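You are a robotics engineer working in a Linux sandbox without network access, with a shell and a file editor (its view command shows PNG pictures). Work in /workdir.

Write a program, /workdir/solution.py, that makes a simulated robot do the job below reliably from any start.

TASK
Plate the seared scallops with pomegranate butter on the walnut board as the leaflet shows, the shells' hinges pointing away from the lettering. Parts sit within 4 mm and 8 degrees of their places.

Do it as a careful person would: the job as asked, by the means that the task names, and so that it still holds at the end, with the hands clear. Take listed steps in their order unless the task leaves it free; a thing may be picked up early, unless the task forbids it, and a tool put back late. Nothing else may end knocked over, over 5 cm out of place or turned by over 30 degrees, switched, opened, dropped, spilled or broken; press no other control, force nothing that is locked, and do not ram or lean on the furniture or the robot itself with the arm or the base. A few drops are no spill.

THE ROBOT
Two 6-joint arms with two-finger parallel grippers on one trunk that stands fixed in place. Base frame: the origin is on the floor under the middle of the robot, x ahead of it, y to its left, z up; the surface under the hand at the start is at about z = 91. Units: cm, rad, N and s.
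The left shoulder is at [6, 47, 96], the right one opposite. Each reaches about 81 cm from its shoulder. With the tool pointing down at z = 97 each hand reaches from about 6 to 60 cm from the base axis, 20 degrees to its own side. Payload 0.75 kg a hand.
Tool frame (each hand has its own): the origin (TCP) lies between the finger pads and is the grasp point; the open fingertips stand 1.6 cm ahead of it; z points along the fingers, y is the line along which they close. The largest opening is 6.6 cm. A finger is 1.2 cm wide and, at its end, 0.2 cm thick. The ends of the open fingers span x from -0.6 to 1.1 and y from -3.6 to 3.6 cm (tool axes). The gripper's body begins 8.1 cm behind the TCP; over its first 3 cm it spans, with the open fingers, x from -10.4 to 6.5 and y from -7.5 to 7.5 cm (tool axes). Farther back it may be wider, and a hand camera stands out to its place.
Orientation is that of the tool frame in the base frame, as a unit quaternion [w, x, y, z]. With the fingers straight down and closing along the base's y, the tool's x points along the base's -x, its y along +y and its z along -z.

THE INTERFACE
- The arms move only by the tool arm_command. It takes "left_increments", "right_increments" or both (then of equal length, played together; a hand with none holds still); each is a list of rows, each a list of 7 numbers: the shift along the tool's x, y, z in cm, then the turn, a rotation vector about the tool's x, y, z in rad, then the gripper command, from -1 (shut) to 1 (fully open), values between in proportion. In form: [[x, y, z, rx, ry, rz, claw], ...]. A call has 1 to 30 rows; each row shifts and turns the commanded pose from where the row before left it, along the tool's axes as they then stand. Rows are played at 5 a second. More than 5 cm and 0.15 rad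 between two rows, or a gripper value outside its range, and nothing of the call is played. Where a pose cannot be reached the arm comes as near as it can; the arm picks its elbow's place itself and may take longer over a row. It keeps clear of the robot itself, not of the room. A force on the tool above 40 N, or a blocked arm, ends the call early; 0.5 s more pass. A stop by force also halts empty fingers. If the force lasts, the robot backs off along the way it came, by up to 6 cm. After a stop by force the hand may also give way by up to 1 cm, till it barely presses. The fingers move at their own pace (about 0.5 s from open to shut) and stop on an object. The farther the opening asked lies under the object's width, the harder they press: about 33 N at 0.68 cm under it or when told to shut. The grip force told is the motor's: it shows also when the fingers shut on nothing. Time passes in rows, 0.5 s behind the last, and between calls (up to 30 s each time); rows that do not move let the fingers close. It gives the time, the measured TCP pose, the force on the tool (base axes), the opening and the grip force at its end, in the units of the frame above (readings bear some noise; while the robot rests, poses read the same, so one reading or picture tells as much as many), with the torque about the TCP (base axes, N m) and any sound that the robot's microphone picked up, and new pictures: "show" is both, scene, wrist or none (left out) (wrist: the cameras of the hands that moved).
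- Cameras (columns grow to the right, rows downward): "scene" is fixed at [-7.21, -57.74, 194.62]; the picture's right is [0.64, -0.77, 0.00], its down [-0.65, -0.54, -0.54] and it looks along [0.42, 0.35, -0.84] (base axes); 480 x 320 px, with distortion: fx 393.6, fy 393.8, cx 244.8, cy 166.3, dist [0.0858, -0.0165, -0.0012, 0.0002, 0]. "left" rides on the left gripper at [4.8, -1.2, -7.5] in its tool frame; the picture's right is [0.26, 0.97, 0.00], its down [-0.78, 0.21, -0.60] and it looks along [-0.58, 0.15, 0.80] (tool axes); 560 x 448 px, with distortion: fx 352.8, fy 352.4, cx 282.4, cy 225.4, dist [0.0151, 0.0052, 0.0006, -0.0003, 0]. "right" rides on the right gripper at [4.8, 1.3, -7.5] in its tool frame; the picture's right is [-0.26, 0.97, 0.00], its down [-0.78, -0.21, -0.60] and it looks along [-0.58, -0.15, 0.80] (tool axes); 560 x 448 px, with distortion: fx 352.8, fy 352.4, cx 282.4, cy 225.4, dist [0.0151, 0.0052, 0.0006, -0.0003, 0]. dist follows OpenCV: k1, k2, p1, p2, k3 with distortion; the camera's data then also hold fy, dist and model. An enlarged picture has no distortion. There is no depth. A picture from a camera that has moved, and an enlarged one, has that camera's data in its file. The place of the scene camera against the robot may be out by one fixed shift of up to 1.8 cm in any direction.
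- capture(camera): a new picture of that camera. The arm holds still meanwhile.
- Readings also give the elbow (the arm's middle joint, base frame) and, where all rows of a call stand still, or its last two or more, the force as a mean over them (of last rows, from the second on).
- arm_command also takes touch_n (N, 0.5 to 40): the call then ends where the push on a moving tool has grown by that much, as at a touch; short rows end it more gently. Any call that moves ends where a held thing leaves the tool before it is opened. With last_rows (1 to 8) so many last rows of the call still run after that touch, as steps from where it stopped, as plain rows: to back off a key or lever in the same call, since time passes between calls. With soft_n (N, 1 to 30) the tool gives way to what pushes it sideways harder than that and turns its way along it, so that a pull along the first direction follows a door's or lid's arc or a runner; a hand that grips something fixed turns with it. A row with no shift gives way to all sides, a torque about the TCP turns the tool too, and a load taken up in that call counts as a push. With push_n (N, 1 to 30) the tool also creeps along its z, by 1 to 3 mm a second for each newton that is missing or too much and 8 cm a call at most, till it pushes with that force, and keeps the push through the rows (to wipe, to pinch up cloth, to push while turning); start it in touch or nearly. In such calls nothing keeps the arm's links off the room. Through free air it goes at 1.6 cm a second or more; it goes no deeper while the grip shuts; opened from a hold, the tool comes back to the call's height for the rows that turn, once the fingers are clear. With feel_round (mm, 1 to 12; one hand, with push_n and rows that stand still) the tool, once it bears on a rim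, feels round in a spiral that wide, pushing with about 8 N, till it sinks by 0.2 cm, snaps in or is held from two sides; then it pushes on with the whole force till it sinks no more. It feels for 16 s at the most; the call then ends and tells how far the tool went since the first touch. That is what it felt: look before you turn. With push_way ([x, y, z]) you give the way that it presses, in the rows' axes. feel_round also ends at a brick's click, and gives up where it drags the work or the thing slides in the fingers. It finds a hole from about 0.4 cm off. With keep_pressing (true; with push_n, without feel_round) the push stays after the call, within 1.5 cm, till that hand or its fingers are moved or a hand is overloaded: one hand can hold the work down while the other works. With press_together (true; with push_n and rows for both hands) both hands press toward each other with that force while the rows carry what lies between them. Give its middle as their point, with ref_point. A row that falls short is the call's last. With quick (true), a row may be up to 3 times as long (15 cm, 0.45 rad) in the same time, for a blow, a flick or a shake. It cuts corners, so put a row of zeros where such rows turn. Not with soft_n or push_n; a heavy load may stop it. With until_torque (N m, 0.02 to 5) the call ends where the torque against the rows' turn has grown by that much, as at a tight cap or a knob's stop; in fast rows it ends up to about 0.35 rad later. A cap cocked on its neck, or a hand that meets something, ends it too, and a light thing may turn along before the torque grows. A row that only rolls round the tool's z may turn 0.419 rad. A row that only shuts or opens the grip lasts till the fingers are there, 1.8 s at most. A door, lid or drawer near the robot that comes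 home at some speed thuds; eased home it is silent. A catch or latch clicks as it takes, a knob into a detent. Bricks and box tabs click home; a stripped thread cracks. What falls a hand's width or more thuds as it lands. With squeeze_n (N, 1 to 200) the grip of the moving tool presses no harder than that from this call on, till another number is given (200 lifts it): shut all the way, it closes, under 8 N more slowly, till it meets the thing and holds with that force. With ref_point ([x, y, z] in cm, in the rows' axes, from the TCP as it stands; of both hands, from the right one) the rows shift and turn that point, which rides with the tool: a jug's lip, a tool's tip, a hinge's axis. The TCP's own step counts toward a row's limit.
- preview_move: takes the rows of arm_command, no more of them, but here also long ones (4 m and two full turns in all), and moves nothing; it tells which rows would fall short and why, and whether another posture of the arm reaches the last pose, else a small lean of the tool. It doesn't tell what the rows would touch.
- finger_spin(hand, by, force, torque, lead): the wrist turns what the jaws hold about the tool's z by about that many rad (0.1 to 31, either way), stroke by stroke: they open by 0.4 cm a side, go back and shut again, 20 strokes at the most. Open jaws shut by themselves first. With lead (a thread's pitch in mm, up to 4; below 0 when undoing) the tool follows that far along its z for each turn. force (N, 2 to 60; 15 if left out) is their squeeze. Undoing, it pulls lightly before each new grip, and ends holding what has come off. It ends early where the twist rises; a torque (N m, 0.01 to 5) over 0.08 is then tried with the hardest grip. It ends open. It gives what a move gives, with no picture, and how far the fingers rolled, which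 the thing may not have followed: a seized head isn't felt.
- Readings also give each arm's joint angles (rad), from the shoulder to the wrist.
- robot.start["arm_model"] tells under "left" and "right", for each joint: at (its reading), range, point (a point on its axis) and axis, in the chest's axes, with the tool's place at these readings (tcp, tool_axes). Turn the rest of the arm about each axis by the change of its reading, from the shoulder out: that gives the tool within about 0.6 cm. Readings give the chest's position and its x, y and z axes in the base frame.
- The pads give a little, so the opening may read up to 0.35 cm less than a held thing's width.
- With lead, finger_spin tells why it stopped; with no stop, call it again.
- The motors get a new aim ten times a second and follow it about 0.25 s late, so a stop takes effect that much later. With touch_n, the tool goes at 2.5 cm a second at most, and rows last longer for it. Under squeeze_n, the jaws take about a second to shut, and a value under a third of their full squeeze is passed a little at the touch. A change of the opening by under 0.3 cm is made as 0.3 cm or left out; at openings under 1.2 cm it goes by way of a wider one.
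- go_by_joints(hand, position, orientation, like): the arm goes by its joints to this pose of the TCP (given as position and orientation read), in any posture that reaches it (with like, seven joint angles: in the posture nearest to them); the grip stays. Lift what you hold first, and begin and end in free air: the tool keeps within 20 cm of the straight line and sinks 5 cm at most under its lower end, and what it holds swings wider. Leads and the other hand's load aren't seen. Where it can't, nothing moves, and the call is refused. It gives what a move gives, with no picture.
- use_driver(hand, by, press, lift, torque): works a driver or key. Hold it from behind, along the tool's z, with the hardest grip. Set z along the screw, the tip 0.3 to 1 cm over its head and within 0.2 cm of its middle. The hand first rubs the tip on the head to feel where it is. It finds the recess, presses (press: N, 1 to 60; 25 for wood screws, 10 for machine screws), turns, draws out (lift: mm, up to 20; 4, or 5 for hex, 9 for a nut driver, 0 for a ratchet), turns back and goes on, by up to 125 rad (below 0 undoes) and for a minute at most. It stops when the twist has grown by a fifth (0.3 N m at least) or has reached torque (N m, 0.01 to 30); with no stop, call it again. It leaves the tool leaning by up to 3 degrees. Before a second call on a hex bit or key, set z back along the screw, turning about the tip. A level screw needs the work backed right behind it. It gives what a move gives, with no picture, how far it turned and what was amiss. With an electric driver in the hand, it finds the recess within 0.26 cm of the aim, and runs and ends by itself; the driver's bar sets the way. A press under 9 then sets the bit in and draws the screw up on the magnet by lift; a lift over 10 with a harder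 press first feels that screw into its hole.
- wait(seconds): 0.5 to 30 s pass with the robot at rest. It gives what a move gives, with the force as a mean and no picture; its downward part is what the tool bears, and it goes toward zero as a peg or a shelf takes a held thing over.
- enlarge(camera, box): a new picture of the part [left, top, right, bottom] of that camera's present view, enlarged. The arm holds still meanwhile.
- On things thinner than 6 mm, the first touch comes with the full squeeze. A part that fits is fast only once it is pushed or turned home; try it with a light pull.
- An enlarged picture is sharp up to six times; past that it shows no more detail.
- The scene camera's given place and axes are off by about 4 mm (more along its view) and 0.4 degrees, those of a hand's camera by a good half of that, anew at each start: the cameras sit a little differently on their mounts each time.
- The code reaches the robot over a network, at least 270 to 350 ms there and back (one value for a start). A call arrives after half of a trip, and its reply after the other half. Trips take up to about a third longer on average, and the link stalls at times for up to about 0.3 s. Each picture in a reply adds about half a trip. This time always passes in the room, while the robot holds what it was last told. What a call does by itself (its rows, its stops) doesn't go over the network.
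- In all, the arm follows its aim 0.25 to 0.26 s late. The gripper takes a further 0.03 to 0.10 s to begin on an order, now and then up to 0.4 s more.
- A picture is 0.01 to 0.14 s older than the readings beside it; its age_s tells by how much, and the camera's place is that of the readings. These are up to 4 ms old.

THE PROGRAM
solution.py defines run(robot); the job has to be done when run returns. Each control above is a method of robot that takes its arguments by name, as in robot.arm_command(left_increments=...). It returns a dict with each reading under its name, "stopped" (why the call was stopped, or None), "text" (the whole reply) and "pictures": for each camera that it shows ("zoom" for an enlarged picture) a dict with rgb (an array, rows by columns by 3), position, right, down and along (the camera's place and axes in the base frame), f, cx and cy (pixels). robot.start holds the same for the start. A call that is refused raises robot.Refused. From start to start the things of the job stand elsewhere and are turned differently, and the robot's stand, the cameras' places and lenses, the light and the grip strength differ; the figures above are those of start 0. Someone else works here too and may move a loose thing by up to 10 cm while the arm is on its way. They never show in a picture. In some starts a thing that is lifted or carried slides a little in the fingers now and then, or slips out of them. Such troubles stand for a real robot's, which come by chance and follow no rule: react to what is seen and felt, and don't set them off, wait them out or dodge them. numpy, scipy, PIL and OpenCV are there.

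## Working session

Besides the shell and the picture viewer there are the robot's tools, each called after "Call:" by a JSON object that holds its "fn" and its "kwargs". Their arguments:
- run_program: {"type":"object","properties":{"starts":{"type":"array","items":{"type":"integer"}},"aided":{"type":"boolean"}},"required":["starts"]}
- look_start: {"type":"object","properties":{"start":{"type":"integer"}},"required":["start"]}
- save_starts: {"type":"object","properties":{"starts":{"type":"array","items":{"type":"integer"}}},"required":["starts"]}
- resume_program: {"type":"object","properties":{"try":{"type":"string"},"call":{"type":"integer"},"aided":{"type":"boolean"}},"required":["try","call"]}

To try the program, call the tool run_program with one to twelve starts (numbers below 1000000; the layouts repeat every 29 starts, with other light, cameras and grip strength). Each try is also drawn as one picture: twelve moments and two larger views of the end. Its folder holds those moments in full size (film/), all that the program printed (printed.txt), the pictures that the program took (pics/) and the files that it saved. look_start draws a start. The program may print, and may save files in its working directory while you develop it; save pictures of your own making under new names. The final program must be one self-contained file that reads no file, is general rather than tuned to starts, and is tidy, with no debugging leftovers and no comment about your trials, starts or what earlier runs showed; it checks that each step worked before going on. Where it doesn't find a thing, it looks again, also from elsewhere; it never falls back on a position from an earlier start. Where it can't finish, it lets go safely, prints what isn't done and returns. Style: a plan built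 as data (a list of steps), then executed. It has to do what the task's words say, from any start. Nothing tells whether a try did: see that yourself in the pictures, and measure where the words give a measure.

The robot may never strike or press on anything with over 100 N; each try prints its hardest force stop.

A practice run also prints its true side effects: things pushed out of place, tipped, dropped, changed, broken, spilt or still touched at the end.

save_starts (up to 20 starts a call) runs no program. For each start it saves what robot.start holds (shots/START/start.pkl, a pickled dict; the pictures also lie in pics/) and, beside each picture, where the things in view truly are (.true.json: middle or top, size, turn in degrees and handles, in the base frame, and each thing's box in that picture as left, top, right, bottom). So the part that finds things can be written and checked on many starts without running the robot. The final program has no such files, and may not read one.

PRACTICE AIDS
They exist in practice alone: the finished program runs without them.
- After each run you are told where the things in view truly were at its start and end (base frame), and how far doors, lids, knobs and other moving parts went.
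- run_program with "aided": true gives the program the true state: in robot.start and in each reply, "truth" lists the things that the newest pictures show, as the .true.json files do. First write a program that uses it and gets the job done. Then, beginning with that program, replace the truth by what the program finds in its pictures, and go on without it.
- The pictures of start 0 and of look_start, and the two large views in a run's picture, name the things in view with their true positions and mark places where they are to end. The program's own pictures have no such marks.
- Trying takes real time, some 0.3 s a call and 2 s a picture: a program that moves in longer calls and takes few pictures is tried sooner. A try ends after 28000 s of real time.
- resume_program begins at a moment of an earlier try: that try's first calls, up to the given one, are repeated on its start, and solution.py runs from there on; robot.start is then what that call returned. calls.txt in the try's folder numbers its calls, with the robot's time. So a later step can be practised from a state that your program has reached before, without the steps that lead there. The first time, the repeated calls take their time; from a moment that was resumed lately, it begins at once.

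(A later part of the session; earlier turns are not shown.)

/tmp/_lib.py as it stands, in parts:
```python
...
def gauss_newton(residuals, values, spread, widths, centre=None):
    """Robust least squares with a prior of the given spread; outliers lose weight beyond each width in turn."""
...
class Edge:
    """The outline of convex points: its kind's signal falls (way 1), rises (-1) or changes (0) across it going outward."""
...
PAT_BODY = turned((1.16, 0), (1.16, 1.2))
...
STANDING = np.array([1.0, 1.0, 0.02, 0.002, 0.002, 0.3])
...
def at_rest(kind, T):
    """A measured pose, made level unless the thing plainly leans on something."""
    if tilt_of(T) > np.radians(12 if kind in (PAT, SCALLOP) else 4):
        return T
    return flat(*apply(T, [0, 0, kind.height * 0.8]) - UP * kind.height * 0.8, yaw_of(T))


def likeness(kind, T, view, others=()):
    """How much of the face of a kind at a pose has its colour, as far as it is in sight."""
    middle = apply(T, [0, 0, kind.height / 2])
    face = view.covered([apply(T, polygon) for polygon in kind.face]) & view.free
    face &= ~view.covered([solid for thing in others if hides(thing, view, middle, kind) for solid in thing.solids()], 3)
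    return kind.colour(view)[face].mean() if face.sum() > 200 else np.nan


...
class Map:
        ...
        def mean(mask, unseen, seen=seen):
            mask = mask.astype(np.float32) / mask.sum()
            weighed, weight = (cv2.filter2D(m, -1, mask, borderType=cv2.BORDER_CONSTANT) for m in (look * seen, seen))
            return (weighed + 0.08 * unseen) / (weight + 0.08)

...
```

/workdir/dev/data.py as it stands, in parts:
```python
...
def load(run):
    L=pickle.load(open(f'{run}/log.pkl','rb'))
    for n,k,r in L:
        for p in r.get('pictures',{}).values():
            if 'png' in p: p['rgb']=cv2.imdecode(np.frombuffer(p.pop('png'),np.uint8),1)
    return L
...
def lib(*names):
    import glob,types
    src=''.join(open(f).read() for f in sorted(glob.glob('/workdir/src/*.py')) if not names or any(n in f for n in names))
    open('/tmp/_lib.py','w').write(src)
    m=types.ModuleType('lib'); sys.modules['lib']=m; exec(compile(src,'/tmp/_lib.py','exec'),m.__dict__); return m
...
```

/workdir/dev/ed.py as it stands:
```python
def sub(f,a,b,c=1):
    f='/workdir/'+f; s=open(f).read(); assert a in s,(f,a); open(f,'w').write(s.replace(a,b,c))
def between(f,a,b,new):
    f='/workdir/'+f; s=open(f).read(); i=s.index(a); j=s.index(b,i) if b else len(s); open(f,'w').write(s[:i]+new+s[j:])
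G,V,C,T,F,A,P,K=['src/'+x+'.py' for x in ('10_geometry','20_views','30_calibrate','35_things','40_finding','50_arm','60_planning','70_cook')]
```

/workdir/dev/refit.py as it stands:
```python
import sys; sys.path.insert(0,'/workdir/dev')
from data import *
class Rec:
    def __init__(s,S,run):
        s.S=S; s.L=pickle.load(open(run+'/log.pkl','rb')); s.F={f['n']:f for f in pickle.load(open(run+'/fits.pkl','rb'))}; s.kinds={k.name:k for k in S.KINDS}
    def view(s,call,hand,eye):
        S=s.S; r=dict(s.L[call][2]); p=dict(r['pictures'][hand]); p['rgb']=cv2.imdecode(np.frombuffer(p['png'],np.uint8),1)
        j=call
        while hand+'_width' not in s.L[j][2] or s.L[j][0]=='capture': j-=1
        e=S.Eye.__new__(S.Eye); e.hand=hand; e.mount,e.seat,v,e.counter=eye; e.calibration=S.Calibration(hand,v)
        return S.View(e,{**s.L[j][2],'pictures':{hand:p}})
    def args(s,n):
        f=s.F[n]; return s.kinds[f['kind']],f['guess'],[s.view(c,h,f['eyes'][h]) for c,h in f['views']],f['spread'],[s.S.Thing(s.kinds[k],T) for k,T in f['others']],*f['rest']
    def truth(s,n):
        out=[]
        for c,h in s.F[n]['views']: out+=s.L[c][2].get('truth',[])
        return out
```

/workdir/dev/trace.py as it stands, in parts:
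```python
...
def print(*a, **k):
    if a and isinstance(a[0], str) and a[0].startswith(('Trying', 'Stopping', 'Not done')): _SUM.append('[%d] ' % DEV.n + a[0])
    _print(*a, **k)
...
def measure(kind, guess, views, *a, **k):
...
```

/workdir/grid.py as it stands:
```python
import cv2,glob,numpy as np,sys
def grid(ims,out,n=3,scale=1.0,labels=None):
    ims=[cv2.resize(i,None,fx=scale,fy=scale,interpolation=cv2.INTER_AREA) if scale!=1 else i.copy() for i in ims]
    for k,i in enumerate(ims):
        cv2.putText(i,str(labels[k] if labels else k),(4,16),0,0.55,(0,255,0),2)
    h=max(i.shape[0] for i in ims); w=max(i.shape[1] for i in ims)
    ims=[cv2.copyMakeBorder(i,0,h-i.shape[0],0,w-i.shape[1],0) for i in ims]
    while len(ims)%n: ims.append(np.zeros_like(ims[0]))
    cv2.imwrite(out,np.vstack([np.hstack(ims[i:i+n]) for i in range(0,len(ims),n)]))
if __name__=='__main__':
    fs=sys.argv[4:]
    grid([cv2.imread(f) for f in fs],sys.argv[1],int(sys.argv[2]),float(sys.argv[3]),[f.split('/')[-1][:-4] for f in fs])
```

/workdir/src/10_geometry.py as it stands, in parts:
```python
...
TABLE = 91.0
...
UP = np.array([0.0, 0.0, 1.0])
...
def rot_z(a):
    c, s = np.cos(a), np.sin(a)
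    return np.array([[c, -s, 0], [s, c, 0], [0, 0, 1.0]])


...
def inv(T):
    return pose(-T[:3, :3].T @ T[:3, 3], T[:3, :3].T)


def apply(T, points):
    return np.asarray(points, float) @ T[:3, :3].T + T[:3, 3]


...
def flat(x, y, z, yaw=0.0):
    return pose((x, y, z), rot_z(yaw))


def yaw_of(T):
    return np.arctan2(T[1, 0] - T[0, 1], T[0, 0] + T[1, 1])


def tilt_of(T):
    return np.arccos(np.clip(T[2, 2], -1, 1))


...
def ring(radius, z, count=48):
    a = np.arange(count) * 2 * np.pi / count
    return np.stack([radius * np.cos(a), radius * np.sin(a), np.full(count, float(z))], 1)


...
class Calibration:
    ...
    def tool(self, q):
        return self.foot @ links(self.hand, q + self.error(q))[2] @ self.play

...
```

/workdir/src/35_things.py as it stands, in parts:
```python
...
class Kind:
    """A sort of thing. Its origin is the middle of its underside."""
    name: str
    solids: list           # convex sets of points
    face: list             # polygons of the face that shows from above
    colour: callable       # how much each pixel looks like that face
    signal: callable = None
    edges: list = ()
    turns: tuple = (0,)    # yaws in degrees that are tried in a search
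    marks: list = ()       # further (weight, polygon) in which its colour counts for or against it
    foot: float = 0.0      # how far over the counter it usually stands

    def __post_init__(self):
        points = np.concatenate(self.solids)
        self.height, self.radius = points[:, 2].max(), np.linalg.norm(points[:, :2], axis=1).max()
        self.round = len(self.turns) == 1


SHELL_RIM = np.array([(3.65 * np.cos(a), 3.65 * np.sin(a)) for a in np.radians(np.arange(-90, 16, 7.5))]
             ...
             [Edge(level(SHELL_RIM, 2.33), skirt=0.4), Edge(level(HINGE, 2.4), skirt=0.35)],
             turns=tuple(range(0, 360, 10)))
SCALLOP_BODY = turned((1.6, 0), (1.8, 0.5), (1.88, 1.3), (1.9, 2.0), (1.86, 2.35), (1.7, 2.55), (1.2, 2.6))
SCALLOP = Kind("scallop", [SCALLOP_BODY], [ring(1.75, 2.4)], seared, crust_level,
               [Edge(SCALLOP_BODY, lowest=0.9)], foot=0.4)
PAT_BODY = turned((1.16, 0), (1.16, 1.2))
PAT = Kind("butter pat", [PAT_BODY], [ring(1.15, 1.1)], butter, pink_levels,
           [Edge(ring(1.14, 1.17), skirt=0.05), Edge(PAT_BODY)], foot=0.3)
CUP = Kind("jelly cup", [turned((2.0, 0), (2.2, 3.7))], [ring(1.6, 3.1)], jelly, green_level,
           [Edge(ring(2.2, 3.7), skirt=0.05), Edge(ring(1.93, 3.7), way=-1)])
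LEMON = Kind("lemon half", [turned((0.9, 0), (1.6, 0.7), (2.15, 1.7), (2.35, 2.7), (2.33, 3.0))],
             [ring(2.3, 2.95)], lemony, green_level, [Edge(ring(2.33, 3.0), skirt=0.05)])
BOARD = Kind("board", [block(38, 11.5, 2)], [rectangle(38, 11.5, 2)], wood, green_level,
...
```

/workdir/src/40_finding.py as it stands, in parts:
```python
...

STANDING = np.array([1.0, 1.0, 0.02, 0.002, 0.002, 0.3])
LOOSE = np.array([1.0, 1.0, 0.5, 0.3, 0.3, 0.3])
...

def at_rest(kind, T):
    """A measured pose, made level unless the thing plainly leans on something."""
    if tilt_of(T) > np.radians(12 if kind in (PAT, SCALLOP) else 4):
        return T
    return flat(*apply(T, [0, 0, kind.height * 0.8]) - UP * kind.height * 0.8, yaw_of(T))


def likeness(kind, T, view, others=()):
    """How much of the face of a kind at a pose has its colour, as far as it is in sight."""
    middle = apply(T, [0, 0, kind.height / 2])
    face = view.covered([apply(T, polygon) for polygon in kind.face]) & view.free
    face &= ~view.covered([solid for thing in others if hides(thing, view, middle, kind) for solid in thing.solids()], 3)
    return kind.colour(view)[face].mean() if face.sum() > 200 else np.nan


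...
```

View /workdir/view/a.png

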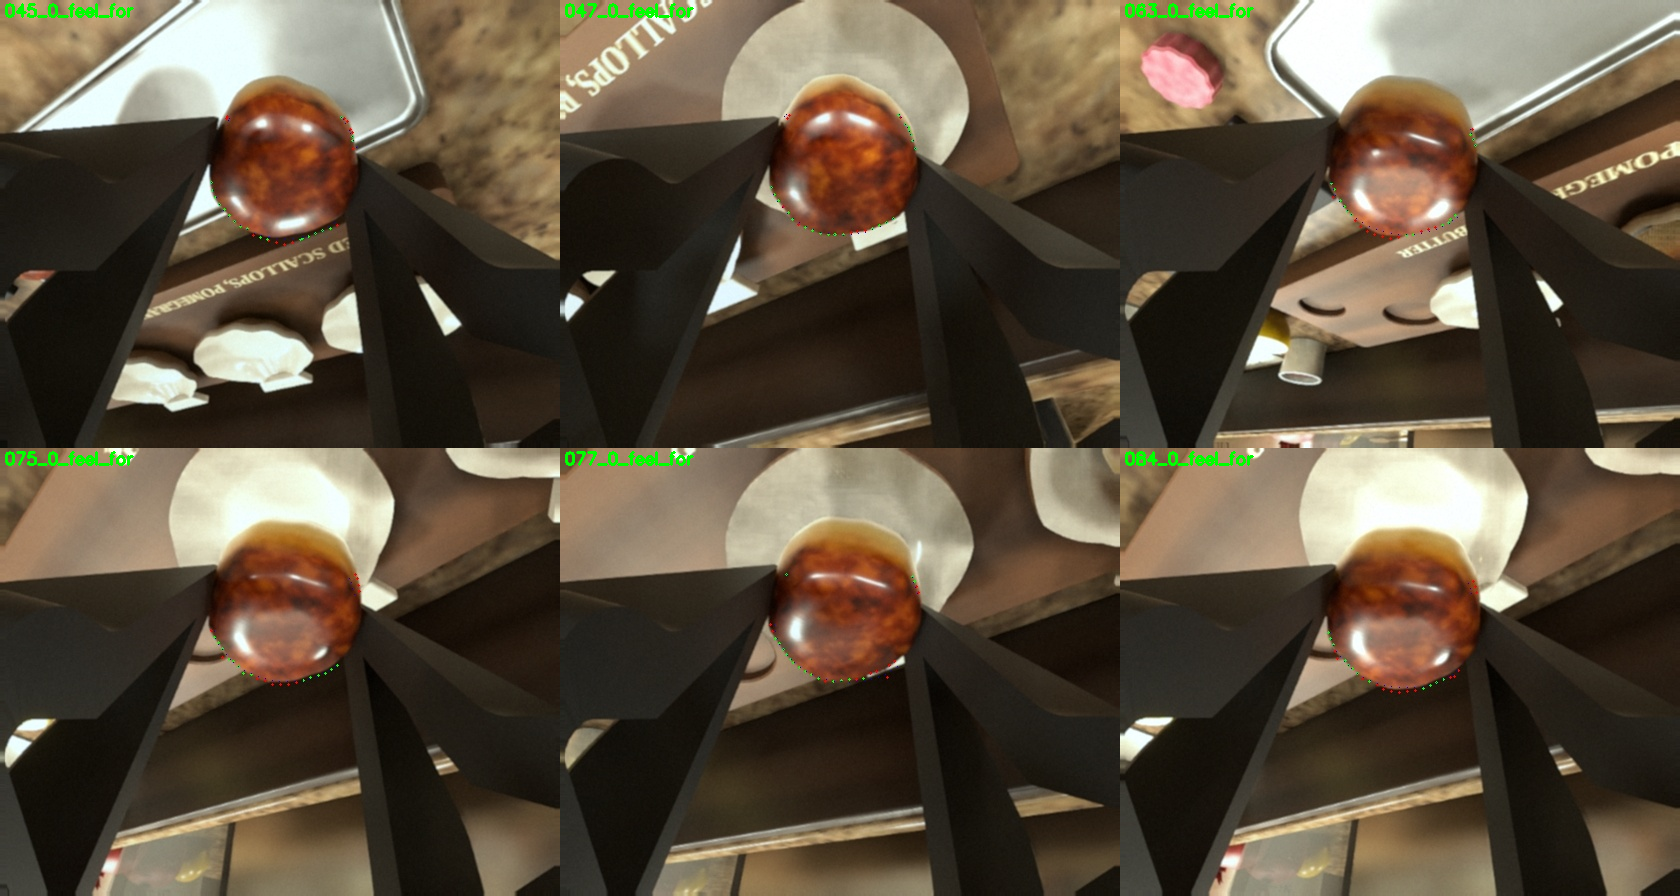

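```bash
cd /workdir/dev; cat data.py | head -40; cat > inhand.py <<'E'
from refit import *
S=lib('10_','20_','35_','40_')
N={'shell':'shell dish','scallop':'seared king scallop','butter pat':'pomegranate butter pat','jelly cup':'pomegranate jelly cup','lemon half':'lemon half'}
def centre(k,T): return S.apply(T,[0,0.29*(k.name=='shell'),k.height/2])
def true(R,n,k,near):
    ts=[t for t in R.truth(n) if t['name']==N[k.name]]
    if not ts: return None
    t=min(ts,key=lambda t:np.linalg.norm(np.array(t['centre'])-near)); return t if np.linalg.norm(np.array(t['centre'])-near)<2.5 else None
if __name__=='__main__':
 for run in sys.argv[2:]:
  R=Rec(S,run); print(run); last=None
  for n,f in sorted(R.F.items()):
    if f['kind'] not in sys.argv[1].split(','): continue
    k=R.kinds[f['kind']]
    if f['who']=='aim' or f['who']=='inspect':
        t=true(R,n,k,centre(k,f['pose']))
        if t: print('  ',n,f['who'],k.name,'fit-true',((centre(k,f['pose'])-t['centre'])*10).round(1))
    if f['who']=='feel_for' and f['spread'][3]<0.1:
        v=R.args(n)[2][0]; t=true(R,n,k,centre(k,f['guess']))
        if t is None: continue
        I=S.inv(v.tool)
        print(n,'HAND',k.name,'true',(S.apply(I,t['centre'])*10).round(1),'guess',(S.apply(I,centre(k,f['guess']))*10).round(1),'fit',(S.apply(I,centre(k,f['pose']))*10).round(1),'tilt',t['tilt'],'%.0f'%np.degrees(S.tilt_of(f['guess'])),'w',v.width)
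E
python3 inhand.py "scallop" ../runs/018_start1 ../runs/018_start14; python3 -c "
import json;print([t for t in json.load(open('/workdir/shots/3/pics/000_scene.true.json')) if 'scallop' in t['name'] or 'pat' in t['name']])" 2>&1 | cut -c1-1500
```

```text
import pickle, numpy as np, cv2, sys
sys.path.insert(0,'/workdir')
np.set_printoptions(precision=2,suppress=True,linewidth=200)
def load(run):
    L=pickle.load(open(f'{run}/log.pkl','rb'))
    for n,k,r in L:
        for p in r.get('pictures',{}).values():
            if 'png' in p: p['rgb']=cv2.imdecode(np.frombuffer(p.pop('png'),np.uint8),1)
    return L
def alltruth(L):
    T=[]
    for n,k,r in L:
        for t in r.get('truth',[]):
            if 'size' in t and not any(o['centre']==t['centre'] for o in T): T.append(t)
    return T
def lib(*names):
    import glob,types
    src=''.join(open(f).read() for f in sorted(glob.glob('/workdir/src/*.py')) if not names or any(n in f for n in names))
    open('/tmp/_lib.py','w').write(src)
    m=types.ModuleType('lib'); sys.modules['lib']=m; exec(compile(src,'/tmp/_lib.py','exec'),m.__dict__); return m
from grid import grid
def calibrated(S,run):
    L=load(run); eyes={h:S.Eye(h,L[0][2]) for h in S.HANDS}
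    for h,(m,s,v) in pickle.load(open(run+'/cal.pkl','rb')).items(): eyes[h].mount,eyes[h].seat,eyes[h].calibration=m,s,S.Calibration(h,v)
    V=[S.View(eyes[h],r) for _,k,r in L[1:] for h in S.HANDS if h in r['pictures'] and h+'_width' in r]
    T=alltruth(L)
    return L,eyes,V,T
def ortho(S,V,T,z,half,res,mincos=0.8,mode='median'):
    G=S.apply(T,S.level_grid((-half[0],half[0]),(-half[1],half[1]),0,res)); G[...,2]=z; st=[]
    for v in V:
        d=G-v.camera[:3,3]; uv=v.project(G); ok=v.shows(uv)&(-d[...,2]>mincos*np.linalg.norm(d,axis=-1))&(d@v.camera[:3,2]>1)
        if ok.mean()>0.05: st.append(np.where(ok[...,None],S.sample(v.rgb,uv),np.nan).astype(np.float16))
    if not st: return np.zeros(G.shape,np.uint8)
    import warnings; warnings.simplefilter('ignore')
    return np.nan_to_num(np.nanmean(np.array(st,np.float32),0)).astype(np.uint8)
def ruled(im,half,res,step=1.0):
    # rows: x, cols: y  -> shown with x to the right, y up
    im=np.ascontiguousarray(im.transpose(1,0,2)[::-1,:,::-1]); H,W=im.shape[:2]
    for a in np.arange(-int(half[0]),half[0],step):
        for b in np.arange(-int(half[1]),half[1],step):
../runs/018_start1
   44 aim scallop fit-true [-3.5  2.  -0. ]
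45 HAND scallop true [-1.   1.4 15.1] guess [ 2.9  0.2 15.9] fit [ 1.6  1.1 14.8] tilt 7 6 w 3.72
47 HAND scallop true [-1.9  0.5 14.7] guess [ 1.6  1.1 14.8] fit [ 2.4  0.2 15.4] tilt 2 2 w 3.7
   51 inspect scallop fit-true [-3.5  2.6 -1.1]
   53 aim scallop fit-true [-3.2  1.8 -0.1]
54 HAND scallop true [-0.1  1.1 15.8] guess [ 3.3  0.  15.7] fit [ 3.7 -0.  15.3] tilt 5 5 w 3.76
56 HAND scallop true [-0.8  0.1 15. ] guess [ 3.7 -0.  15.3] fit [ 3.   0.4 15.9] tilt 2 2 w 3.76
   60 inspect scallop fit-true [-3.1  3.2 -0.9]
   62 aim scallop fit-true [-3.6  2.6  0. ]
63 HAND scallop true [-0.9  1.2 15.8] guess [ 3.8 -0.2 14.8] fit [ 2.5  0.9 15.1] tilt 5 5 w 3.67
65 HAND scallop true [-0.9  0.5 15.8] guess [ 2.5  0.9 15.1] fit [ 2.2  0.  15.6] tilt 2 2 w 3.67
68 HAND scallop true [-0.8  0.8 15.3] guess [ 0.   0.3 18.6] fit [ 1.1  0.4 17.8] tilt 12 1 w 3.67
   72 inspect scallop fit-true [-1.8  2.5 -1.3]
   74 aim scallop fit-true [-1.9  2.5 -1.2]
75 HAND scallop true [ 0.5  0.4 14.7] guess [ 4.8 -1.2 17.1] fit [ 1.4  1.4 17. ] tilt 3 3 w 3.67
77 HAND scallop true [ 0.8  0.1 14.1] guess [ 1.4  1.4 17. ] fit [ 2.1  1.8 15.9] tilt 1 1 w 3.67
   81 inspect scallop fit-true [-2.3  2.7 -1.3]
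   83 aim scallop fit-true [-2.1  2.3 -1.3]
84 HAND scallop true [ 0.   0.8 12.9] guess [ 4.4 -0.9 15.1] fit [ 0.6  1.2 14.9] tilt 3 3 w 3.78
86 HAND scallop true [ 0.2  1.3 13.1] guess [ 0.6  1.2 14.9] fit [ 1.7  0.8 14.2] tilt 1 1 w 3.78
   90 inspect scallop fit-true [-2.3  2.8 -0.8]
   92 aim scallop fit-true [-1.8  2.4 -1. ]
93 HAND scallop true [ 0.6 -0.  13.9] guess [ 4.6 -0.  16.7] fit [ 1.2  1.1 16.5] tilt 3 3 w 3.78
95 HAND scallop true [ 0.5  0.5 14.2] guess [ 1.2  1.1 16.5] fit [ 2.7  0.7 15.4] tilt 1 1 w 3.78
   99 inspect scallop fit-true [-1.5  2.7 -0.8]
   106 aim scallop fit-true [-2.7  2.9 -0.6]
   110 inspect scallop fit-true [-3.9  3.1 -0.4]
   116 aim scallop fit-true [-2.9  2.5 -0.5]
   120 inspect scallop fit-true [-3.5  2.4 -0.6]
   126 aim scallop fit-true [-3.2  0.3 -0.7]
   130 inspect scallop fit-true [-2.   3.4 -0.6]
   136 aim scallop fit-true [-2.5  2.9 -0.7]
   140 inspect scallop fit-true [-3.1  3.4 -0.7]
   160 inspect scallop fit-true [-4.   3.1 -0.2]
   164 inspect scallop fit-true [-3.6  2.2 -0.5]
   168 inspect scallop fit-true [-3.1  2.9 -0.7]
../runs/018_start14
   41 aim scallop fit-true [-4.6  0.5 -0. ]
   44 aim scallop fit-true [-5.1  0.2  0.1]
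45 HAND scallop true [-0.6  2.6 16.5] guess [ 4.5  0.7 15.9] fit [ 1.4  1.5 15.9] tilt 6 6 w 3.67
47 HAND scallop true [-0.2 -1.4 21. ] guess [ 4.5  0.7 15.9] fit [ 7.7 -0.4 16.6] tilt 1 1 w 3.67
50 HAND scallop true [ 0.6 -1.6 21.2] guess [ 4.5  0.  20.7] fit [ 3.1  0.6 20.9] tilt 9 1 w 3.67
   54 inspect scallop fit-true [-5.8  1.7  0.2]
   56 aim scallop fit-true [-5.3  0.5 -0. ]
57 HAND scallop true [-1.4  1.7 17.1] guess [ 3.4  0.5 16.5] fit [ 1.6  1.  16.3] tilt 7 6 w 3.67
59 HAND scallop true [-1.5 -1.6 17.1] guess [ 1.6  1.  16.3] fit [ 1.7  0.9 16.1] tilt 1 1 w 3.67
   63 inspect scallop fit-true [-5.4  1.2 -0.2]
   65 aim scallop fit-true [-4.1  0.8 -0.1]
66 HAND scallop true [ 1.2  2.1 17.6] guess [ 4.2 -0.6 15.7] fit [ 3.6  0.8 15.6] tilt 5 5 w 3.67
68 HAND scallop true [ 0.6  0.9 17.5] guess [ 3.6  0.8 15.6] fit [ 3.4 -0.1 15.4] tilt 1 1 w 3.67
   72 inspect scallop fit-true [-3.9  1.1 -0.3]
   79 aim scallop fit-true [-2.6  0.9  0. ]
   83 inspect scallop fit-true [-5.5  1.1  0.1]
   89 aim scallop fit-true [-5.6  2.3 -0.1]
   93 inspect scallop fit-true [-5.7  1.4  0.1]
   99 aim scallop fit-true [-3.6  1.3 -0. ]
   103 inspect scallop fit-true [-5.2  1.2  0. ]
   109 aim scallop fit-true [-3.8  1.4 -0.1]
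   113 inspect scallop fit-true [-4.   0.8 -0. ]
   134 inspect scallop fit-true [-5.   1.4 -0. ]
   138 inspect scallop fit-true [-4.9  0.6 -0.1]
   142 inspect scallop fit-true [-5.1  0.7 -0.3]
Traceback (most recent call last):
  File "<string>", line 2, in <module>
    import json;print([t for t in json.load(open('/workdir/shots/3/pics/000_scene.true.json')) if 'scallop' in t['name'] or 'pat' in t['name']])
                                                                                                               ~^^^^^^^^
TypeError: string indices must be integers, not 'str'
```

```bash
cd /workdir/dev; cat > inhand.py <<'E'
from refit import *
S=lib('10_','20_','35_','40_')
N={'shell':'shell dish','scallop':'seared king scallop','butter pat':'pomegranate butter pat','jelly cup':'pomegranate jelly cup','lemon half':'lemon half','board':'walnut serving board'}
def centre(k,T): return S.apply(T,[0,0.29*(k.name=='shell'),k.height/2])
def true(R,n,k,near):
    ts=[t for t in R.truth(n) if t['name']==N[k.name]]
    if not ts: return None
    t=min(ts,key=lambda t:np.linalg.norm(np.array(t['centre'])-near)); return t if np.linalg.norm(np.array(t['centre'])-near)<2.5 else None
def frame(R):
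    """rigid map true->mine from fits of shells, cups, lemons, scallops, pats at rest"""
    A=[];B=[]
    for n,f in R.F.items():
        if f['who'] in('inspect','aim','survey') and f['kind'] in ('shell','jelly cup','lemon half','butter pat','scallop') and (f['who']!='aim' or f['kind']=='shell'):
            k=R.kinds[f['kind']]; c=centre(k,f['pose']); t=true(R,n,k,c)
            if t and t['tilt']<3: A.append(t['centre']);B.append(c)
    A=np.array(A);B=np.array(B); a=A.mean(0)
    def m(v,P): return (P-a)@S.rot_z(v[3]).T*[1+v[4],1+v[4],1]+a+v[:3]
    v,_=S.gauss_newton(lambda v:(m(v,A)-B).ravel()/0.07,np.zeros(5),[1,1,1,.05,.01],[10,3,2,1.5,1.5])
    return lambda p:m(v,np.array(p,float))
if __name__=='__main__':
 for run in sys.argv[2:]:
  R=Rec(S,run); print(run); M=frame(R)
  for n,f in sorted(R.F.items()):
    if f['kind'] not in sys.argv[1].split(','): continue
    k=R.kinds[f['kind']]
    if f['who']=='feel_for' and f['spread'][3]<0.1:
        v=R.args(n)[2][0]; t=true(R,n,k,centre(k,f['guess']))
        if t is None: continue
        I=S.inv(v.tool); tr=S.apply(I,M(t['centre']))
        print(n,k.name[:7],'true',(tr*10).round(1),'guess-t',((S.apply(I,centre(k,f['guess']))-tr)*10).round(1),'fit-t',((S.apply(I,centre(k,f['pose']))-tr)*10).round(1),'tilt',t['tilt'],'%.0f'%np.degrees(S.tilt_of(f['guess'])),'down',(-v.tool[2,:3]).round(1),'w',v.width)
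E
python3 inhand.py "shell,butter pat,jelly cup,lemon half,scallop" ../runs/018_start1 ../runs/018_start14
```

```text
../runs/018_start1
15 shell true [40.8  0.3  2.4] guess-t [-0.5  0.1  0.2] fit-t [-0.3  0.1 -0.7] tilt 7 7 down [ 0.5 -0.1  0.9] w 3.67
17 shell true [39.2  0.6  3. ] guess-t [ 1.2 -0.2 -1.2] fit-t [ 1.6 -0.4 -1.5] tilt 2 2 down [0.4 0.  0.9] w 3.67
23 shell true [-33.5  -0.6  14.9] guess-t [-1.   0.1  1.5] fit-t [-2.6  0.6  1.6] tilt 11 11 down [ 0.2 -0.   1. ] w 3.67
25 shell true [-33.4  -0.8  15.1] guess-t [-2.7  0.8  1.4] fit-t [-2.5  0.6  1.8] tilt 4 2 down [-0. -0.  1.] w 3.67
34 shell true [44.  -0.  13.9] guess-t [ -2.4   1.  -12.1] fit-t [ -1.7  -0.3 -12.5] tilt 12 5 down [ 0.4 -0.1  0.9] w 3.67
36 shell true [43.6 -0.   9.5] guess-t [ 0.8  4.2 -5.3] fit-t [ 2.  -0.7 -4.6] tilt 6 2 down [ 0.4 -0.   0.9] w 3.67
39 shell true [42.9 -0.4  9.8] guess-t [ 2.8 -0.4 -4.9] fit-t [ 3.  -0.4 -4.8] tilt 3 2 down [ 0.4 -0.1  0.9] w 3.67
45 scallop true [ 3.1  0.4 14.3] guess-t [-0.1 -0.2  1.7] fit-t [-1.4  0.7  0.5] tilt 7 6 down [ 0.1 -0.   1. ] w 3.72
47 scallop true [ 2.6  0.  14.2] guess-t [-1.   1.1  0.6] fit-t [-0.2  0.1  1.2] tilt 2 2 down [ 0. -0.  1.] w 3.7
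54 scallop true [ 3.5 -0.2 15.1] guess-t [-0.2  0.2  0.5] fit-t [0.3 0.2 0.2] tilt 5 5 down [ 0.1 -0.   1. ] w 3.76
56 scallop true [ 3.3 -0.  14.5] guess-t [ 0.5 -0.   0.8] fit-t [-0.3  0.4  1.4] tilt 2 2 down [ 0. -0.  1.] w 3.76
63 scallop true [ 2.2  0.1 14.5] guess-t [ 1.6 -0.3  0.3] fit-t [0.3 0.7 0.6] tilt 5 5 down [0.3 0.  1. ] w 3.67
65 scallop true [ 2.6  0.1 14.6] guess-t [-0.1  0.8  0.4] fit-t [-0.3 -0.   0.9] tilt 2 2 down [ 0.2 -0.   1. ] w 3.67
68 scallop true [ 2.9  0.4 14.9] guess-t [-2.9 -0.2  3.7] fit-t [-1.8  0.   2.9] tilt 12 1 down [ 0.  -0.1  1. ] w 3.67
75 scallop true [ 4.  -0.  13.4] guess-t [ 0.8 -1.2  3.7] fit-t [-2.6  1.4  3.6] tilt 3 3 down [ 0.3 -0.   1. ] w 3.67
77 scallop true [ 4.3  0.2 12.9] guess-t [-2.9  1.2  4. ] fit-t [-2.3  1.5  3. ] tilt 1 1 down [ 0.2 -0.   1. ] w 3.67
84 scallop true [ 3.5  0.4 11.6] guess-t [ 1.  -1.3  3.4] fit-t [-2.8  0.7  3.3] tilt 3 3 down [ 0.3 -0.   1. ] w 3.78
86 scallop true [ 3.7  0.9 11.9] guess-t [-3.1  0.2  3. ] fit-t [-2.  -0.2  2.3] tilt 1 1 down [ 0.2 -0.   1. ] w 3.78
93 scallop true [ 4.1 -0.4 12.6] guess-t [0.5 0.4 4.1] fit-t [-2.8  1.5  3.9] tilt 3 3 down [ 0.3 -0.   1. ] w 3.78
95 scallop true [ 3.9  0.1 13. ] guess-t [-2.7  1.   3.5] fit-t [-1.3  0.6  2.4] tilt 1 1 down [0.2 0.  1. ] w 3.78
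102 butter  true [ 4.4  0.6 13.7] guess-t [ 0.1 -0.7  2. ] fit-t [-1.4  0.2  3.2] tilt 23 25 down [ 0.4 -0.4  0.8] w 2.24
104 butter  true [ 5.2 -0.3 13.7] guess-t [-2.3  1.1  3.2] fit-t [-2.   0.7  2.4] tilt 2 2 down [ 0.4 -0.   0.9] w 2.24
112 butter  true [ 3.2  0.6 11.3] guess-t [-0.3 -0.   1.9] fit-t [-0.9  0.1  1.8] tilt 4 4 down [0.3 0.  1. ] w 2.22
114 butter  true [ 3.5 -0.3 11.1] guess-t [-1.3  0.9  2. ] fit-t [-0.8  0.5  1.3] tilt 2 2 down [ 0.2 -0.   1. ] w 2.22
122 butter  true [9.4 1.  9.1] guess-t [-3.7 -0.6  3.6] fit-t [-4.7 -1.3  4.2] tilt 6 5 down [ 0.7 -0.   0.7] w 2.24
124 butter  true [3.3 0.6 7.3] guess-t [ 1.5 -0.9  6. ] fit-t [ 1.8 -0.9  5.7] tilt 3 1 down [0.7 0.  0.8] w 2.24
132 butter  true [ 1.5  0.2 13.6] guess-t [ 2.3 -0.7  0.9] fit-t [-0.1  0.   1.1] tilt 4 4 down [0.3 0.  1. ] w 2.22
134 butter  true [ 2.5 -0.  13.5] guess-t [-1.   0.2  1.2] fit-t [-0.8  0.2  0.9] tilt 3 2 down [0.2 0.  1. ] w 2.22
142 jelly c true [ 9.5 -0.6 14.7] guess-t [1.3 1.7 2. ] fit-t [0.1 0.6 2.3] tilt 13 12 down [ 0.7 -0.2  0.7] w 4.36
144 jelly c true [ 7.2 -0.1 13. ] guess-t [2.4 0.1 4. ] fit-t [1.6 0.  4.8] tilt 3 1 down [0.7 0.  0.7] w 4.36
150 lemon h true [ 5.3 -0.2 15.4] guess-t [-0.8  1.2  2.1] fit-t [-1.5  0.1  2.6] tilt 14 13 down [ 0.4 -0.1  0.9] w 4.51
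152 lemon h true [ 4.9  0.8 14.5] guess-t [-1.1 -0.9  3.5] fit-t [-1.4 -0.9  4. ] tilt 2 1 down [0.2 0.  1. ] w 4.51
../runs/018_start14
18 shell true [38.8 -0.4 -0.2] guess-t [ 1.   0.2 -0.4] fit-t [ 1.3  0.1 -0.8] tilt 4 4 down [0.5 0.  0.8] w 3.67
20 shell true [39.  -0.9  0.4] guess-t [ 1.2  0.6 -1.4] fit-t [ 1.3  0.6 -1.4] tilt 2 2 down [ 0.5 -0.   0.9] w 3.67
26 shell true [40.5 -0.1  0.1] guess-t [-0.1 -0.3  0.7] fit-t [ 1.4 -0.1 -1.5] tilt 6 6 down [ 0.6 -0.1  0.8] w 3.67
28 shell true [41.1  0.   0.3] guess-t [ 0.7 -0.1 -1.7] fit-t [ 0.8 -0.2 -1.8] tilt 2 2 down [0.5 0.  0.9] w 3.67
34 shell true [40.4 -1.2 -1.2] guess-t [-0.1  2.   0.7] fit-t [ 0.3  0.7 -0.4] tilt 6 6 down [0.4 0.  0.9] w 3.67
36 shell true [40.6 -0.6 -0.9] guess-t [ 0.1  0.2 -0.7] fit-t [ 0.7 -0.1 -1.5] tilt 1 1 down [0.5 0.  0.9] w 3.67
45 scallop true [ 3.4 -0.1 14.7] guess-t [1.1 0.8 1.1] fit-t [-2.   1.6  1.2] tilt 6 6 down [0.3 0.  1. ] w 3.67
47 scallop true [ 4.9 -0.4 19.3] guess-t [-0.5  1.1 -3.4] fit-t [ 2.7 -0.  -2.7] tilt 1 1 down [0.2 0.  1. ] w 3.67
50 scallop true [ 5.6 -0.7 19. ] guess-t [-1.   0.7  1.7] fit-t [-2.5  1.3  1.9] tilt 9 1 down [0.3 0.1 0.9] w 3.67
57 scallop true [ 3.1 -0.5 15.1] guess-t [0.3 0.9 1.5] fit-t [-1.5  1.5  1.2] tilt 7 6 down [0.3 0.  0.9] w 3.67
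59 scallop true [ 3.3 -0.6 15.5] guess-t [-1.6  1.6  0.8] fit-t [-1.5  1.4  0.6] tilt 1 1 down [0.2 0.  1. ] w 3.67
66 scallop true [ 4.3 -0.9 15.4] guess-t [-0.1  0.3  0.3] fit-t [-0.6  1.8  0.2] tilt 5 5 down [ 0.5 -0.   0.9] w 3.67
68 scallop true [ 4.5 -0.9 15.3] guess-t [-0.8  1.7  0.4] fit-t [-1.1  0.7  0.2] tilt 1 1 down [ 0.4 -0.   0.9] w 3.67
75 butter  true [ 4.8 -0.7 11.1] guess-t [-1.2  1.   0.3] fit-t [-1.1  1.1  1. ] tilt 3 3 down [ 0.3 -0.   1. ] w 2.21
77 butter  true [ 4.2  0.1 10.6] guess-t [-0.5  0.3  1.5] fit-t [-0.1 -0.   1.1] tilt 2 2 down [ 0.2 -0.   1. ] w 2.21
85 butter  true [ 6.4 -0.9 12.9] guess-t [ 0.  -1.1  1.5] fit-t [-2.3  1.4  2.9] tilt 20 15 down [ 0.5 -0.2  0.8] w 2.28
87 butter  true [ 6.  -0.8 13.2] guess-t [-1.9  1.3  2.6] fit-t [-1.2  1.2  2.2] tilt 1 1 down [0.7 0.  0.8] w 2.26
95 butter  true [ 3.  -0.2 13.3] guess-t [0.6 0.8 0.5] fit-t [-0.7  0.2  1.1] tilt 4 4 down [0.3 0.  1. ] w 2.23
97 butter  true [ 2.8 -0.  13.2] guess-t [-0.5  0.1  1.2] fit-t [-0.6  0.1  1.4] tilt 0 1 down [0.2 0.  1. ] w 2.23
105 butter  true [ 7.3 -0.4 14.7] guess-t [-1.3  0.7  0.7] fit-t [-1.7  0.8  1.5] tilt 2 2 down [ 0.6 -0.   0.8] w 2.23
107 butter  true [ 7.4 -0.7 13.9] guess-t [-1.8  1.   2.2] fit-t [-1.2  0.8  1.4] tilt 2 2 down [ 0.6 -0.   0.8] w 2.21
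115 jelly c true [ 7.9  0.3 16.3] guess-t [ 1.2 -0.9  0.1] fit-t [ 1.4 -0.3  0.2] tilt 11 11 down [ 0.7 -0.2  0.7] w 4.25
117 jelly c true [16.9  0.8 24.4] guess-t [-7.6 -0.8 -7.9] fit-t [-6.4 -0.8 -8.3] tilt 0 1 down [0.7 0.  0.7] w 4.22
124 lemon h true [ 8.7 -0.  17.6] guess-t [0.6 0.3 0.2] fit-t [0.1 0.  0.6] tilt 8 8 down [ 0.6 -0.1  0.8] w 4.51
126 lemon h true [ 9.5  0.3 17.9] guess-t [-0.7 -0.3  0.3] fit-t [-0.9 -0.3  0.6] tilt 1 1 down [0.6 0.  0.8] w 4.51
```

```bash
cd /workdir; ls shots | tr '\n' ' '; python3 - <<'E'
import json,glob,collections
C=collections.defaultdict(collections.Counter)
for d in glob.glob('shots/*'):
    for f in glob.glob(d+'/pics/*scene.true.json')+glob.glob(d+'/*scene.true.json'):
        J=json.load(open(f)); T=J if isinstance(J,list) else [v for v in J.values() if isinstance(v,list)][0]
        for t in T:
            if 'foot_top_z' in t: C[t['name']][(round(t['foot_top_z'][0]-91,1),round(t['foot_top_z'][1]-91,1),round(t.get('tilt',0)))]+=1
        break
for k,v in C.items():
    if any(w in k for w in ('pat','scallop','lemon','cup','shell','slate','tray','board')): print(k,dict(v))
print([t for t in T if 'scallop' in t['name'] or 'pat' in t['name']][:6])
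E
```

```text
0 1 10 11 12 13 14 15 16 17 18 19 2 20 21 22 23 24 25 26 27 28 3 4 5 6 7 8 9 walnut serving board {(0.0, 2.0, 0): 29}
shell dish {(0.0, 2.4, 0): 85}
seared king scallop {(0.4, 3.0, 0): 87}
pomegranate butter pat {(0.7, 1.9, 0): 13, (0.0, 1.2, 0): 60, (0.0, 2.0, 21): 1, (-0.3, 2.6, 33): 1, (-0.1, 2.2, 26): 2, (-0.1, 2.1, 21): 1, (-0.2, 2.2, 24): 1, (-0.1, 2.1, 22): 2, (-0.1, 2.0, 20): 1, (-0.1, 2.0, 19): 1, (-0.2, 2.1, 21): 1, (0.0, 2.1, 24): 1, (-0.2, 2.3, 26): 1, (-0.2, 2.4, 31): 1}
pomegranate jelly cup {(0.0, 3.7, 0): 29}
lemon half {(0.0, 3.0, 0): 29}
steel resting tray {(0.0, 0.9, 0): 29}
butter slate {(0.0, 0.7, 0): 28}
[{'name': 'seared king scallop', 'centre': [29.7, 29.8, 92.7], 'size': [3.9, 3.8, 2.6], 'yaw': -94.0, 'tilt': 0, 'foot_top_z': [91.4, 94.0], 'box': [178, 138, 189, 149]}, {'name': 'pomegranate butter pat', 'centre': [25.6, 35.0, 92.1], 'size': [2.4, 2.4, 1.2], 'yaw': 48.0, 'tilt': 31, 'foot_top_z': [90.8, 93.4], 'box': [163, 140, 170, 146]}, {'name': 'seared king scallop', 'centre': [29.2, 22.6, 92.7], 'size': [3.9, 3.8, 2.6], 'yaw': -24.0, 'tilt': 0, 'foot_top_z': [91.4, 94.0], 'box': [189, 147, 200, 158]}, {'name': 'pomegranate butter pat', 'centre': [39.8, -5.1, 91.6], 'size': [2.4, 2.4, 1.2], 'yaw': -74.0, 'tilt': 0, 'foot_top_z': [91.0, 92.2], 'box': [265, 173, 272, 180]}, {'name': 'seared king scallop', 'centre': [28.6, 15.4, 92.7], 'size': [3.9, 3.8, 2.6], 'yaw': 46.0, 'tilt': 0, 'foot_top_z': [91.4, 94.0], 'box': [201, 157, 213, 168]}, {'name': 'pomegranate butter pat', 'centre': [29.3, -13.8, 91.6], 'size': [2.4, 2.4, 1.2], 'yaw': 84.0, 'tilt': 0, 'foot_top_z': [91.0, 92.2], 'box': [264, 202, 271, 209]}]
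```

```bash
cd /workdir/dev; cp -r ../src /tmp/src_018; python3 - <<'E'
from ed import *
sub(T,"    foot: float = 0.0      # how far over the counter it usually stands\n","    feet: tuple = (0.0,)   # how far over the counter it may stand\n    steady: float = 4.0    # a measured tilt of fewer degrees is noise\n")
sub(T,"        self.round = len(self.turns) == 1\n","        self.round = len(self.turns) == 1\n        self.foot = np.mean([foot for foot in self.feet if foot < 1])\n")
sub(T,"turns=tuple(range(0, 360, 10)))","turns=tuple(range(0, 360, 10)), feet=(0, 1.4, 2))")
sub(T,"lowest=0.9)], foot=0.4)","lowest=0.9)], feet=(0, 0.4, 2.5), steady=15)")
sub(T,"Edge(PAT_BODY)], foot=0.3)","Edge(PAT_BODY)], feet=(0, 0.7, 2, 3.3, 5.1), steady=12)")
sub(T,"Edge(ring(1.93, 3.7), way=-1)])","Edge(ring(1.93, 3.7), way=-1)], feet=(0, 1.4, 2))")
sub(T,"[Edge(ring(2.33, 3.0), skirt=0.05)])","[Edge(ring(2.33, 3.0), skirt=0.05)], feet=(0, 1.4, 2))")
sub(F,"STANDING = np.array([1.0, 1.0, 0.02, 0.002, 0.002, 0.3])","STANDING = np.array([1.0, 1.0, 0.002, 0.001, 0.001, 0.3])")
between(F,"def at_rest(","def likeness(",'''def measure_at_rest(kind, guess, views, spread, others, reaches):
    """Like measure, but a thing that seems about level is taken to be so, and to stand on a floor that is near."""
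    fit = measure(kind, guess, views, spread, others, reaches)
    if tilt_of(fit.pose) > np.radians(kind.steady):
        return fit
    x, y, z = apply(fit.pose, UP * kind.height * 0.8) - UP * kind.height * 0.8
    floor = min((TABLE + foot for foot in kind.feet), key=lambda floor: abs(floor - z))
    level_pose = flat(x, y, floor if abs(floor - z) < 0.3 else z, yaw_of(fit.pose))
    return measure(kind, level_pose, views, STANDING, others, (0.2, 0.12, 0.1))


''')
E
cat > insp.py <<'E'
from inhand import *
import collections
E=collections.defaultdict(list)
for run in sys.argv[2:]:
  R=Rec(S,run); M=frame(R)
  for n,f in sorted(R.F.items()):
    if f['kind'] not in sys.argv[1].split(',') or f['who'] not in('inspect','aim','size_up','survey'): continue
    k=R.kinds[f['kind']]; t=true(R,n,k,centre(k,f['pose']))
    if t is None: continue
    a=list(R.args(n))
    if len(a)<6: a.append((0.6,0.3,0.15,0.1))
    if f['who']=='aim':
        if t['tilt']<2: a[1]=S.flat(*a[1][:2,3],t['foot_top_z'][0],S.yaw_of(a[1])); a[3]=S.STANDING*[.4,.4,1,1,1,.3]
        fit=S.measure(*a)
    else: fit=S.measure_at_rest(*a)
    tr=M(t['centre']); tr[2]=t['centre'][2]; e0,e1=(centre(k,f['pose'])-tr)*10,(centre(k,fit.pose)-tr)*10
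    v=a[2][0]; d=tr-v.camera[:3,3]; d[2]=0; d/=np.linalg.norm(d)
    E[k.name,f['who']].append(np.r_[e0,e1,fit.share,e1@d])
    if np.linalg.norm(e1[:2])>1.6: print(run[-10:],n,f['who'],k.name,'old',e0.round(1),'new',e1.round(1),'tilt',t['tilt'],'%.1f'%np.degrees(S.tilt_of(fit.pose)),'share %.2f'%fit.share)
for key,v in sorted(E.items()):
    v=np.array(v); print(key,len(v),'old mean',v[:,:3].mean(0),'rms',np.sqrt((v[:,:3]**2).mean(0)),'new mean',v[:,3:6].mean(0),'rms',np.sqrt((v[:,3:6]**2).mean(0)),'share %.2f min %.2f'%(v[:,6].mean(),v[:,6].min()),'away %.2f'%v[:,7].mean())
E
time python3 insp.py "shell,butter pat,jelly cup,lemon half,scallop" ../runs/018_start1 ../runs/018_start14 ../runs/018_start12
```

```text
018_start1 11 survey butter pat old [ 0.9 -1.3 -1.3] new [ 0.7 -1.9 -0. ] tilt 0 0.0 share 0.88
018_start1 12 survey jelly cup old [-1.9 -0.   0.2] new [-2.2  0.1  0.5] tilt 0 0.0 share 0.73
018_start1 22 aim shell old [1.2 0.3 0.4] new [1.6 0.5 0. ] tilt 0 0.0 share 0.78
018_start1 121 aim butter pat old [4.9 0.9 0.2] new [5.2 1.  0. ] tilt 0 0.0 share 0.78
018_start1 148 inspect jelly cup old [-0.1 -1.7 -2.4] new [-0.4 -2.7  0.5] tilt 0 0.0 share 0.41
18_start14 79 aim scallop old [ 2.8 -0.2  0. ] new [ 2.8 -0.2 -0. ] tilt 0 0.0 share 0.88
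18_start14 99 aim scallop old [ 1.4  0.2 -0. ] new [ 1.6  0.2 -0. ] tilt 0 0.0 share 0.88
18_start14 104 aim butter pat old [ 1.7 -0.3  0.1] new [ 1.8 -0.4 -0. ] tilt 0 0.0 share 0.81
18_start14 120 inspect jelly cup old [ -0.6  -2.4 -14.1] new [ -0.6  -2.4 -14.1] tilt 0 9.6 share 0.17
18_start12 13 survey lemon half old [ 1.3 -0.7  0.1] new [ 1.4 -0.7  0. ] tilt 0 0.0 share 0.97
18_start12 73 aim scallop old [ 1.6 -0.2 -0.1] new [ 1.6 -0.2 -0. ] tilt 0 0.0 share 0.79
18_start12 83 aim scallop old [-1.8  1.   0. ] new [-1.7  1.   0. ] tilt 0 0.0 share 1.00
18_start12 121 inspect jelly cup old [-0.3 -1.2 -0.2] new [-0.9 -1.8  0.5] tilt 0 0.0 share 1.00
('butter pat', 'aim') 13 old mean [0.77 0.1  0.22] rms [1.61 0.52 0.6 ] new mean [ 0.98  0.03 -0.04] rms [1.67 0.49 0.12] share 0.71 min 0.61 away 0.90
('butter pat', 'inspect') 22 old mean [-0.11 -0.1   0.65] rms [0.41 0.31 0.81] new mean [-0.05 -0.17  0.  ] rms [0.34 0.33 0.  ] share 0.69 min 0.62 away 0.03
('butter pat', 'survey') 9 old mean [ 0.32 -0.15 -0.06] rms [0.48 0.51 0.45] new mean [ 0.33 -0.24 -0.03] rms [0.42 0.7  0.08] share 0.92 min 0.85 away 0.22
('jelly cup', 'aim') 3 old mean [ 0.33 -0.15 -0.21] rms [0.52 0.32 0.3 ] new mean [-0.61  0.19  0.5 ] rms [0.65 0.74 0.5 ] share 0.81 min 0.66 away -0.91
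('jelly cup', 'inspect') 6 old mean [-0.1  -0.99 -2.84] rms [0.45 1.31 5.83] new mean [-0.52 -1.1  -1.93] rms [0.62 1.64 5.76] share 0.67 min 0.17 away -1.22
('jelly cup', 'size_up') 2 old mean [0.13 0.09 0.27] rms [0.13 0.09 0.27] new mean [-0.17 -0.1   0.5 ] rms [0.17 0.1  0.5 ] share 1.00 min 1.00 away -0.20
('jelly cup', 'survey') 3 old mean [-0.86  0.01  0.29] rms [1.18 0.06 0.32] new mean [-1.    0.11  0.5 ] rms [1.32 0.16 0.5 ] share 0.84 min 0.73 away -0.74
('lemon half', 'aim') 3 old mean [ 0.76  0.31 -0.05] rms [1.01 0.54 0.46] new mean [ 0.84  0.22 -0.  ] rms [0.9  0.48 0.  ] share 0.97 min 0.94 away 0.60
('lemon half', 'inspect') 6 old mean [-0.13 -0.09  0.76] rms [0.27 0.4  1.19] new mean [ 0.33 -0.27  0.  ] rms [0.49 0.51 0.  ] share 0.77 min 0.61 away 0.32
('lemon half', 'survey') 3 old mean [ 0.46 -0.12  0.05] rms [0.76 0.47 0.06] new mean [ 0.51 -0.13  0.  ] rms [0.83 0.47 0.  ] share 0.97 min 0.95 away 0.46
('scallop', 'aim') 25 old mean [ 0.21  0.05 -0.25] rms [0.92 0.7  0.48] new mean [ 0.15  0.17 -0.  ] rms [0.9  0.54 0.  ] share 0.75 min 0.23 away 0.02
('scallop', 'inspect') 33 old mean [-0.03  0.08 -0.47] rms [0.47 0.37 0.64] new mean [-0.16  0.14 -0.  ] rms [0.4 0.4 0. ] share 0.71 min 0.57 away -0.20
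('scallop', 'size_up') 2 old mean [-0.28 -0.22 -0.07] rms [0.28 0.22 0.07] new mean [-0.71  0.03  0.  ] rms [0.71 0.03 0.  ] share 0.79 min 0.79 away 0.09
('scallop', 'survey') 9 old mean [ 0.12 -0.17 -0.08] rms [0.34 0.27 0.08] new mean [ 0.1  -0.17 -0.  ] rms [0.34 0.26 0.  ] share 0.77 min 0.56 away -0.10
('shell', 'aim') 25 old mean [0.21 0.04 0.38] rms [0.52 0.53 0.47] new mean [0.38 0.03 0.  ] rms [0.59 0.58 0.  ] share 0.87 min 0.66 away 0.46
('shell', 'inspect') 42 old mean [-0.15  0.08  0.98] rms [0.37 0.37 0.99] new mean [-0.03  0.    0.  ] rms [0.38 0.35 0.  ] share 0.89 min 0.66 away 0.07
('shell', 'size_up') 4 old mean [ 0.11 -0.28  0.77] rms [0.28 0.46 0.77] new mean [ 0.24 -0.36  0.  ] rms [0.38 0.58 0.  ] share 0.81 min 0.78 away 0.27
('shell', 'survey') 9 old mean [0.33 0.04 0.24] rms [0.48 0.37 0.25] new mean [0.44 0.06 0.  ] rms [0.59 0.38 0.  ] share 0.95 min 0.85 away 0.24
real	0m30.114s
user	0m28.355s
sys	0m1.607s
```

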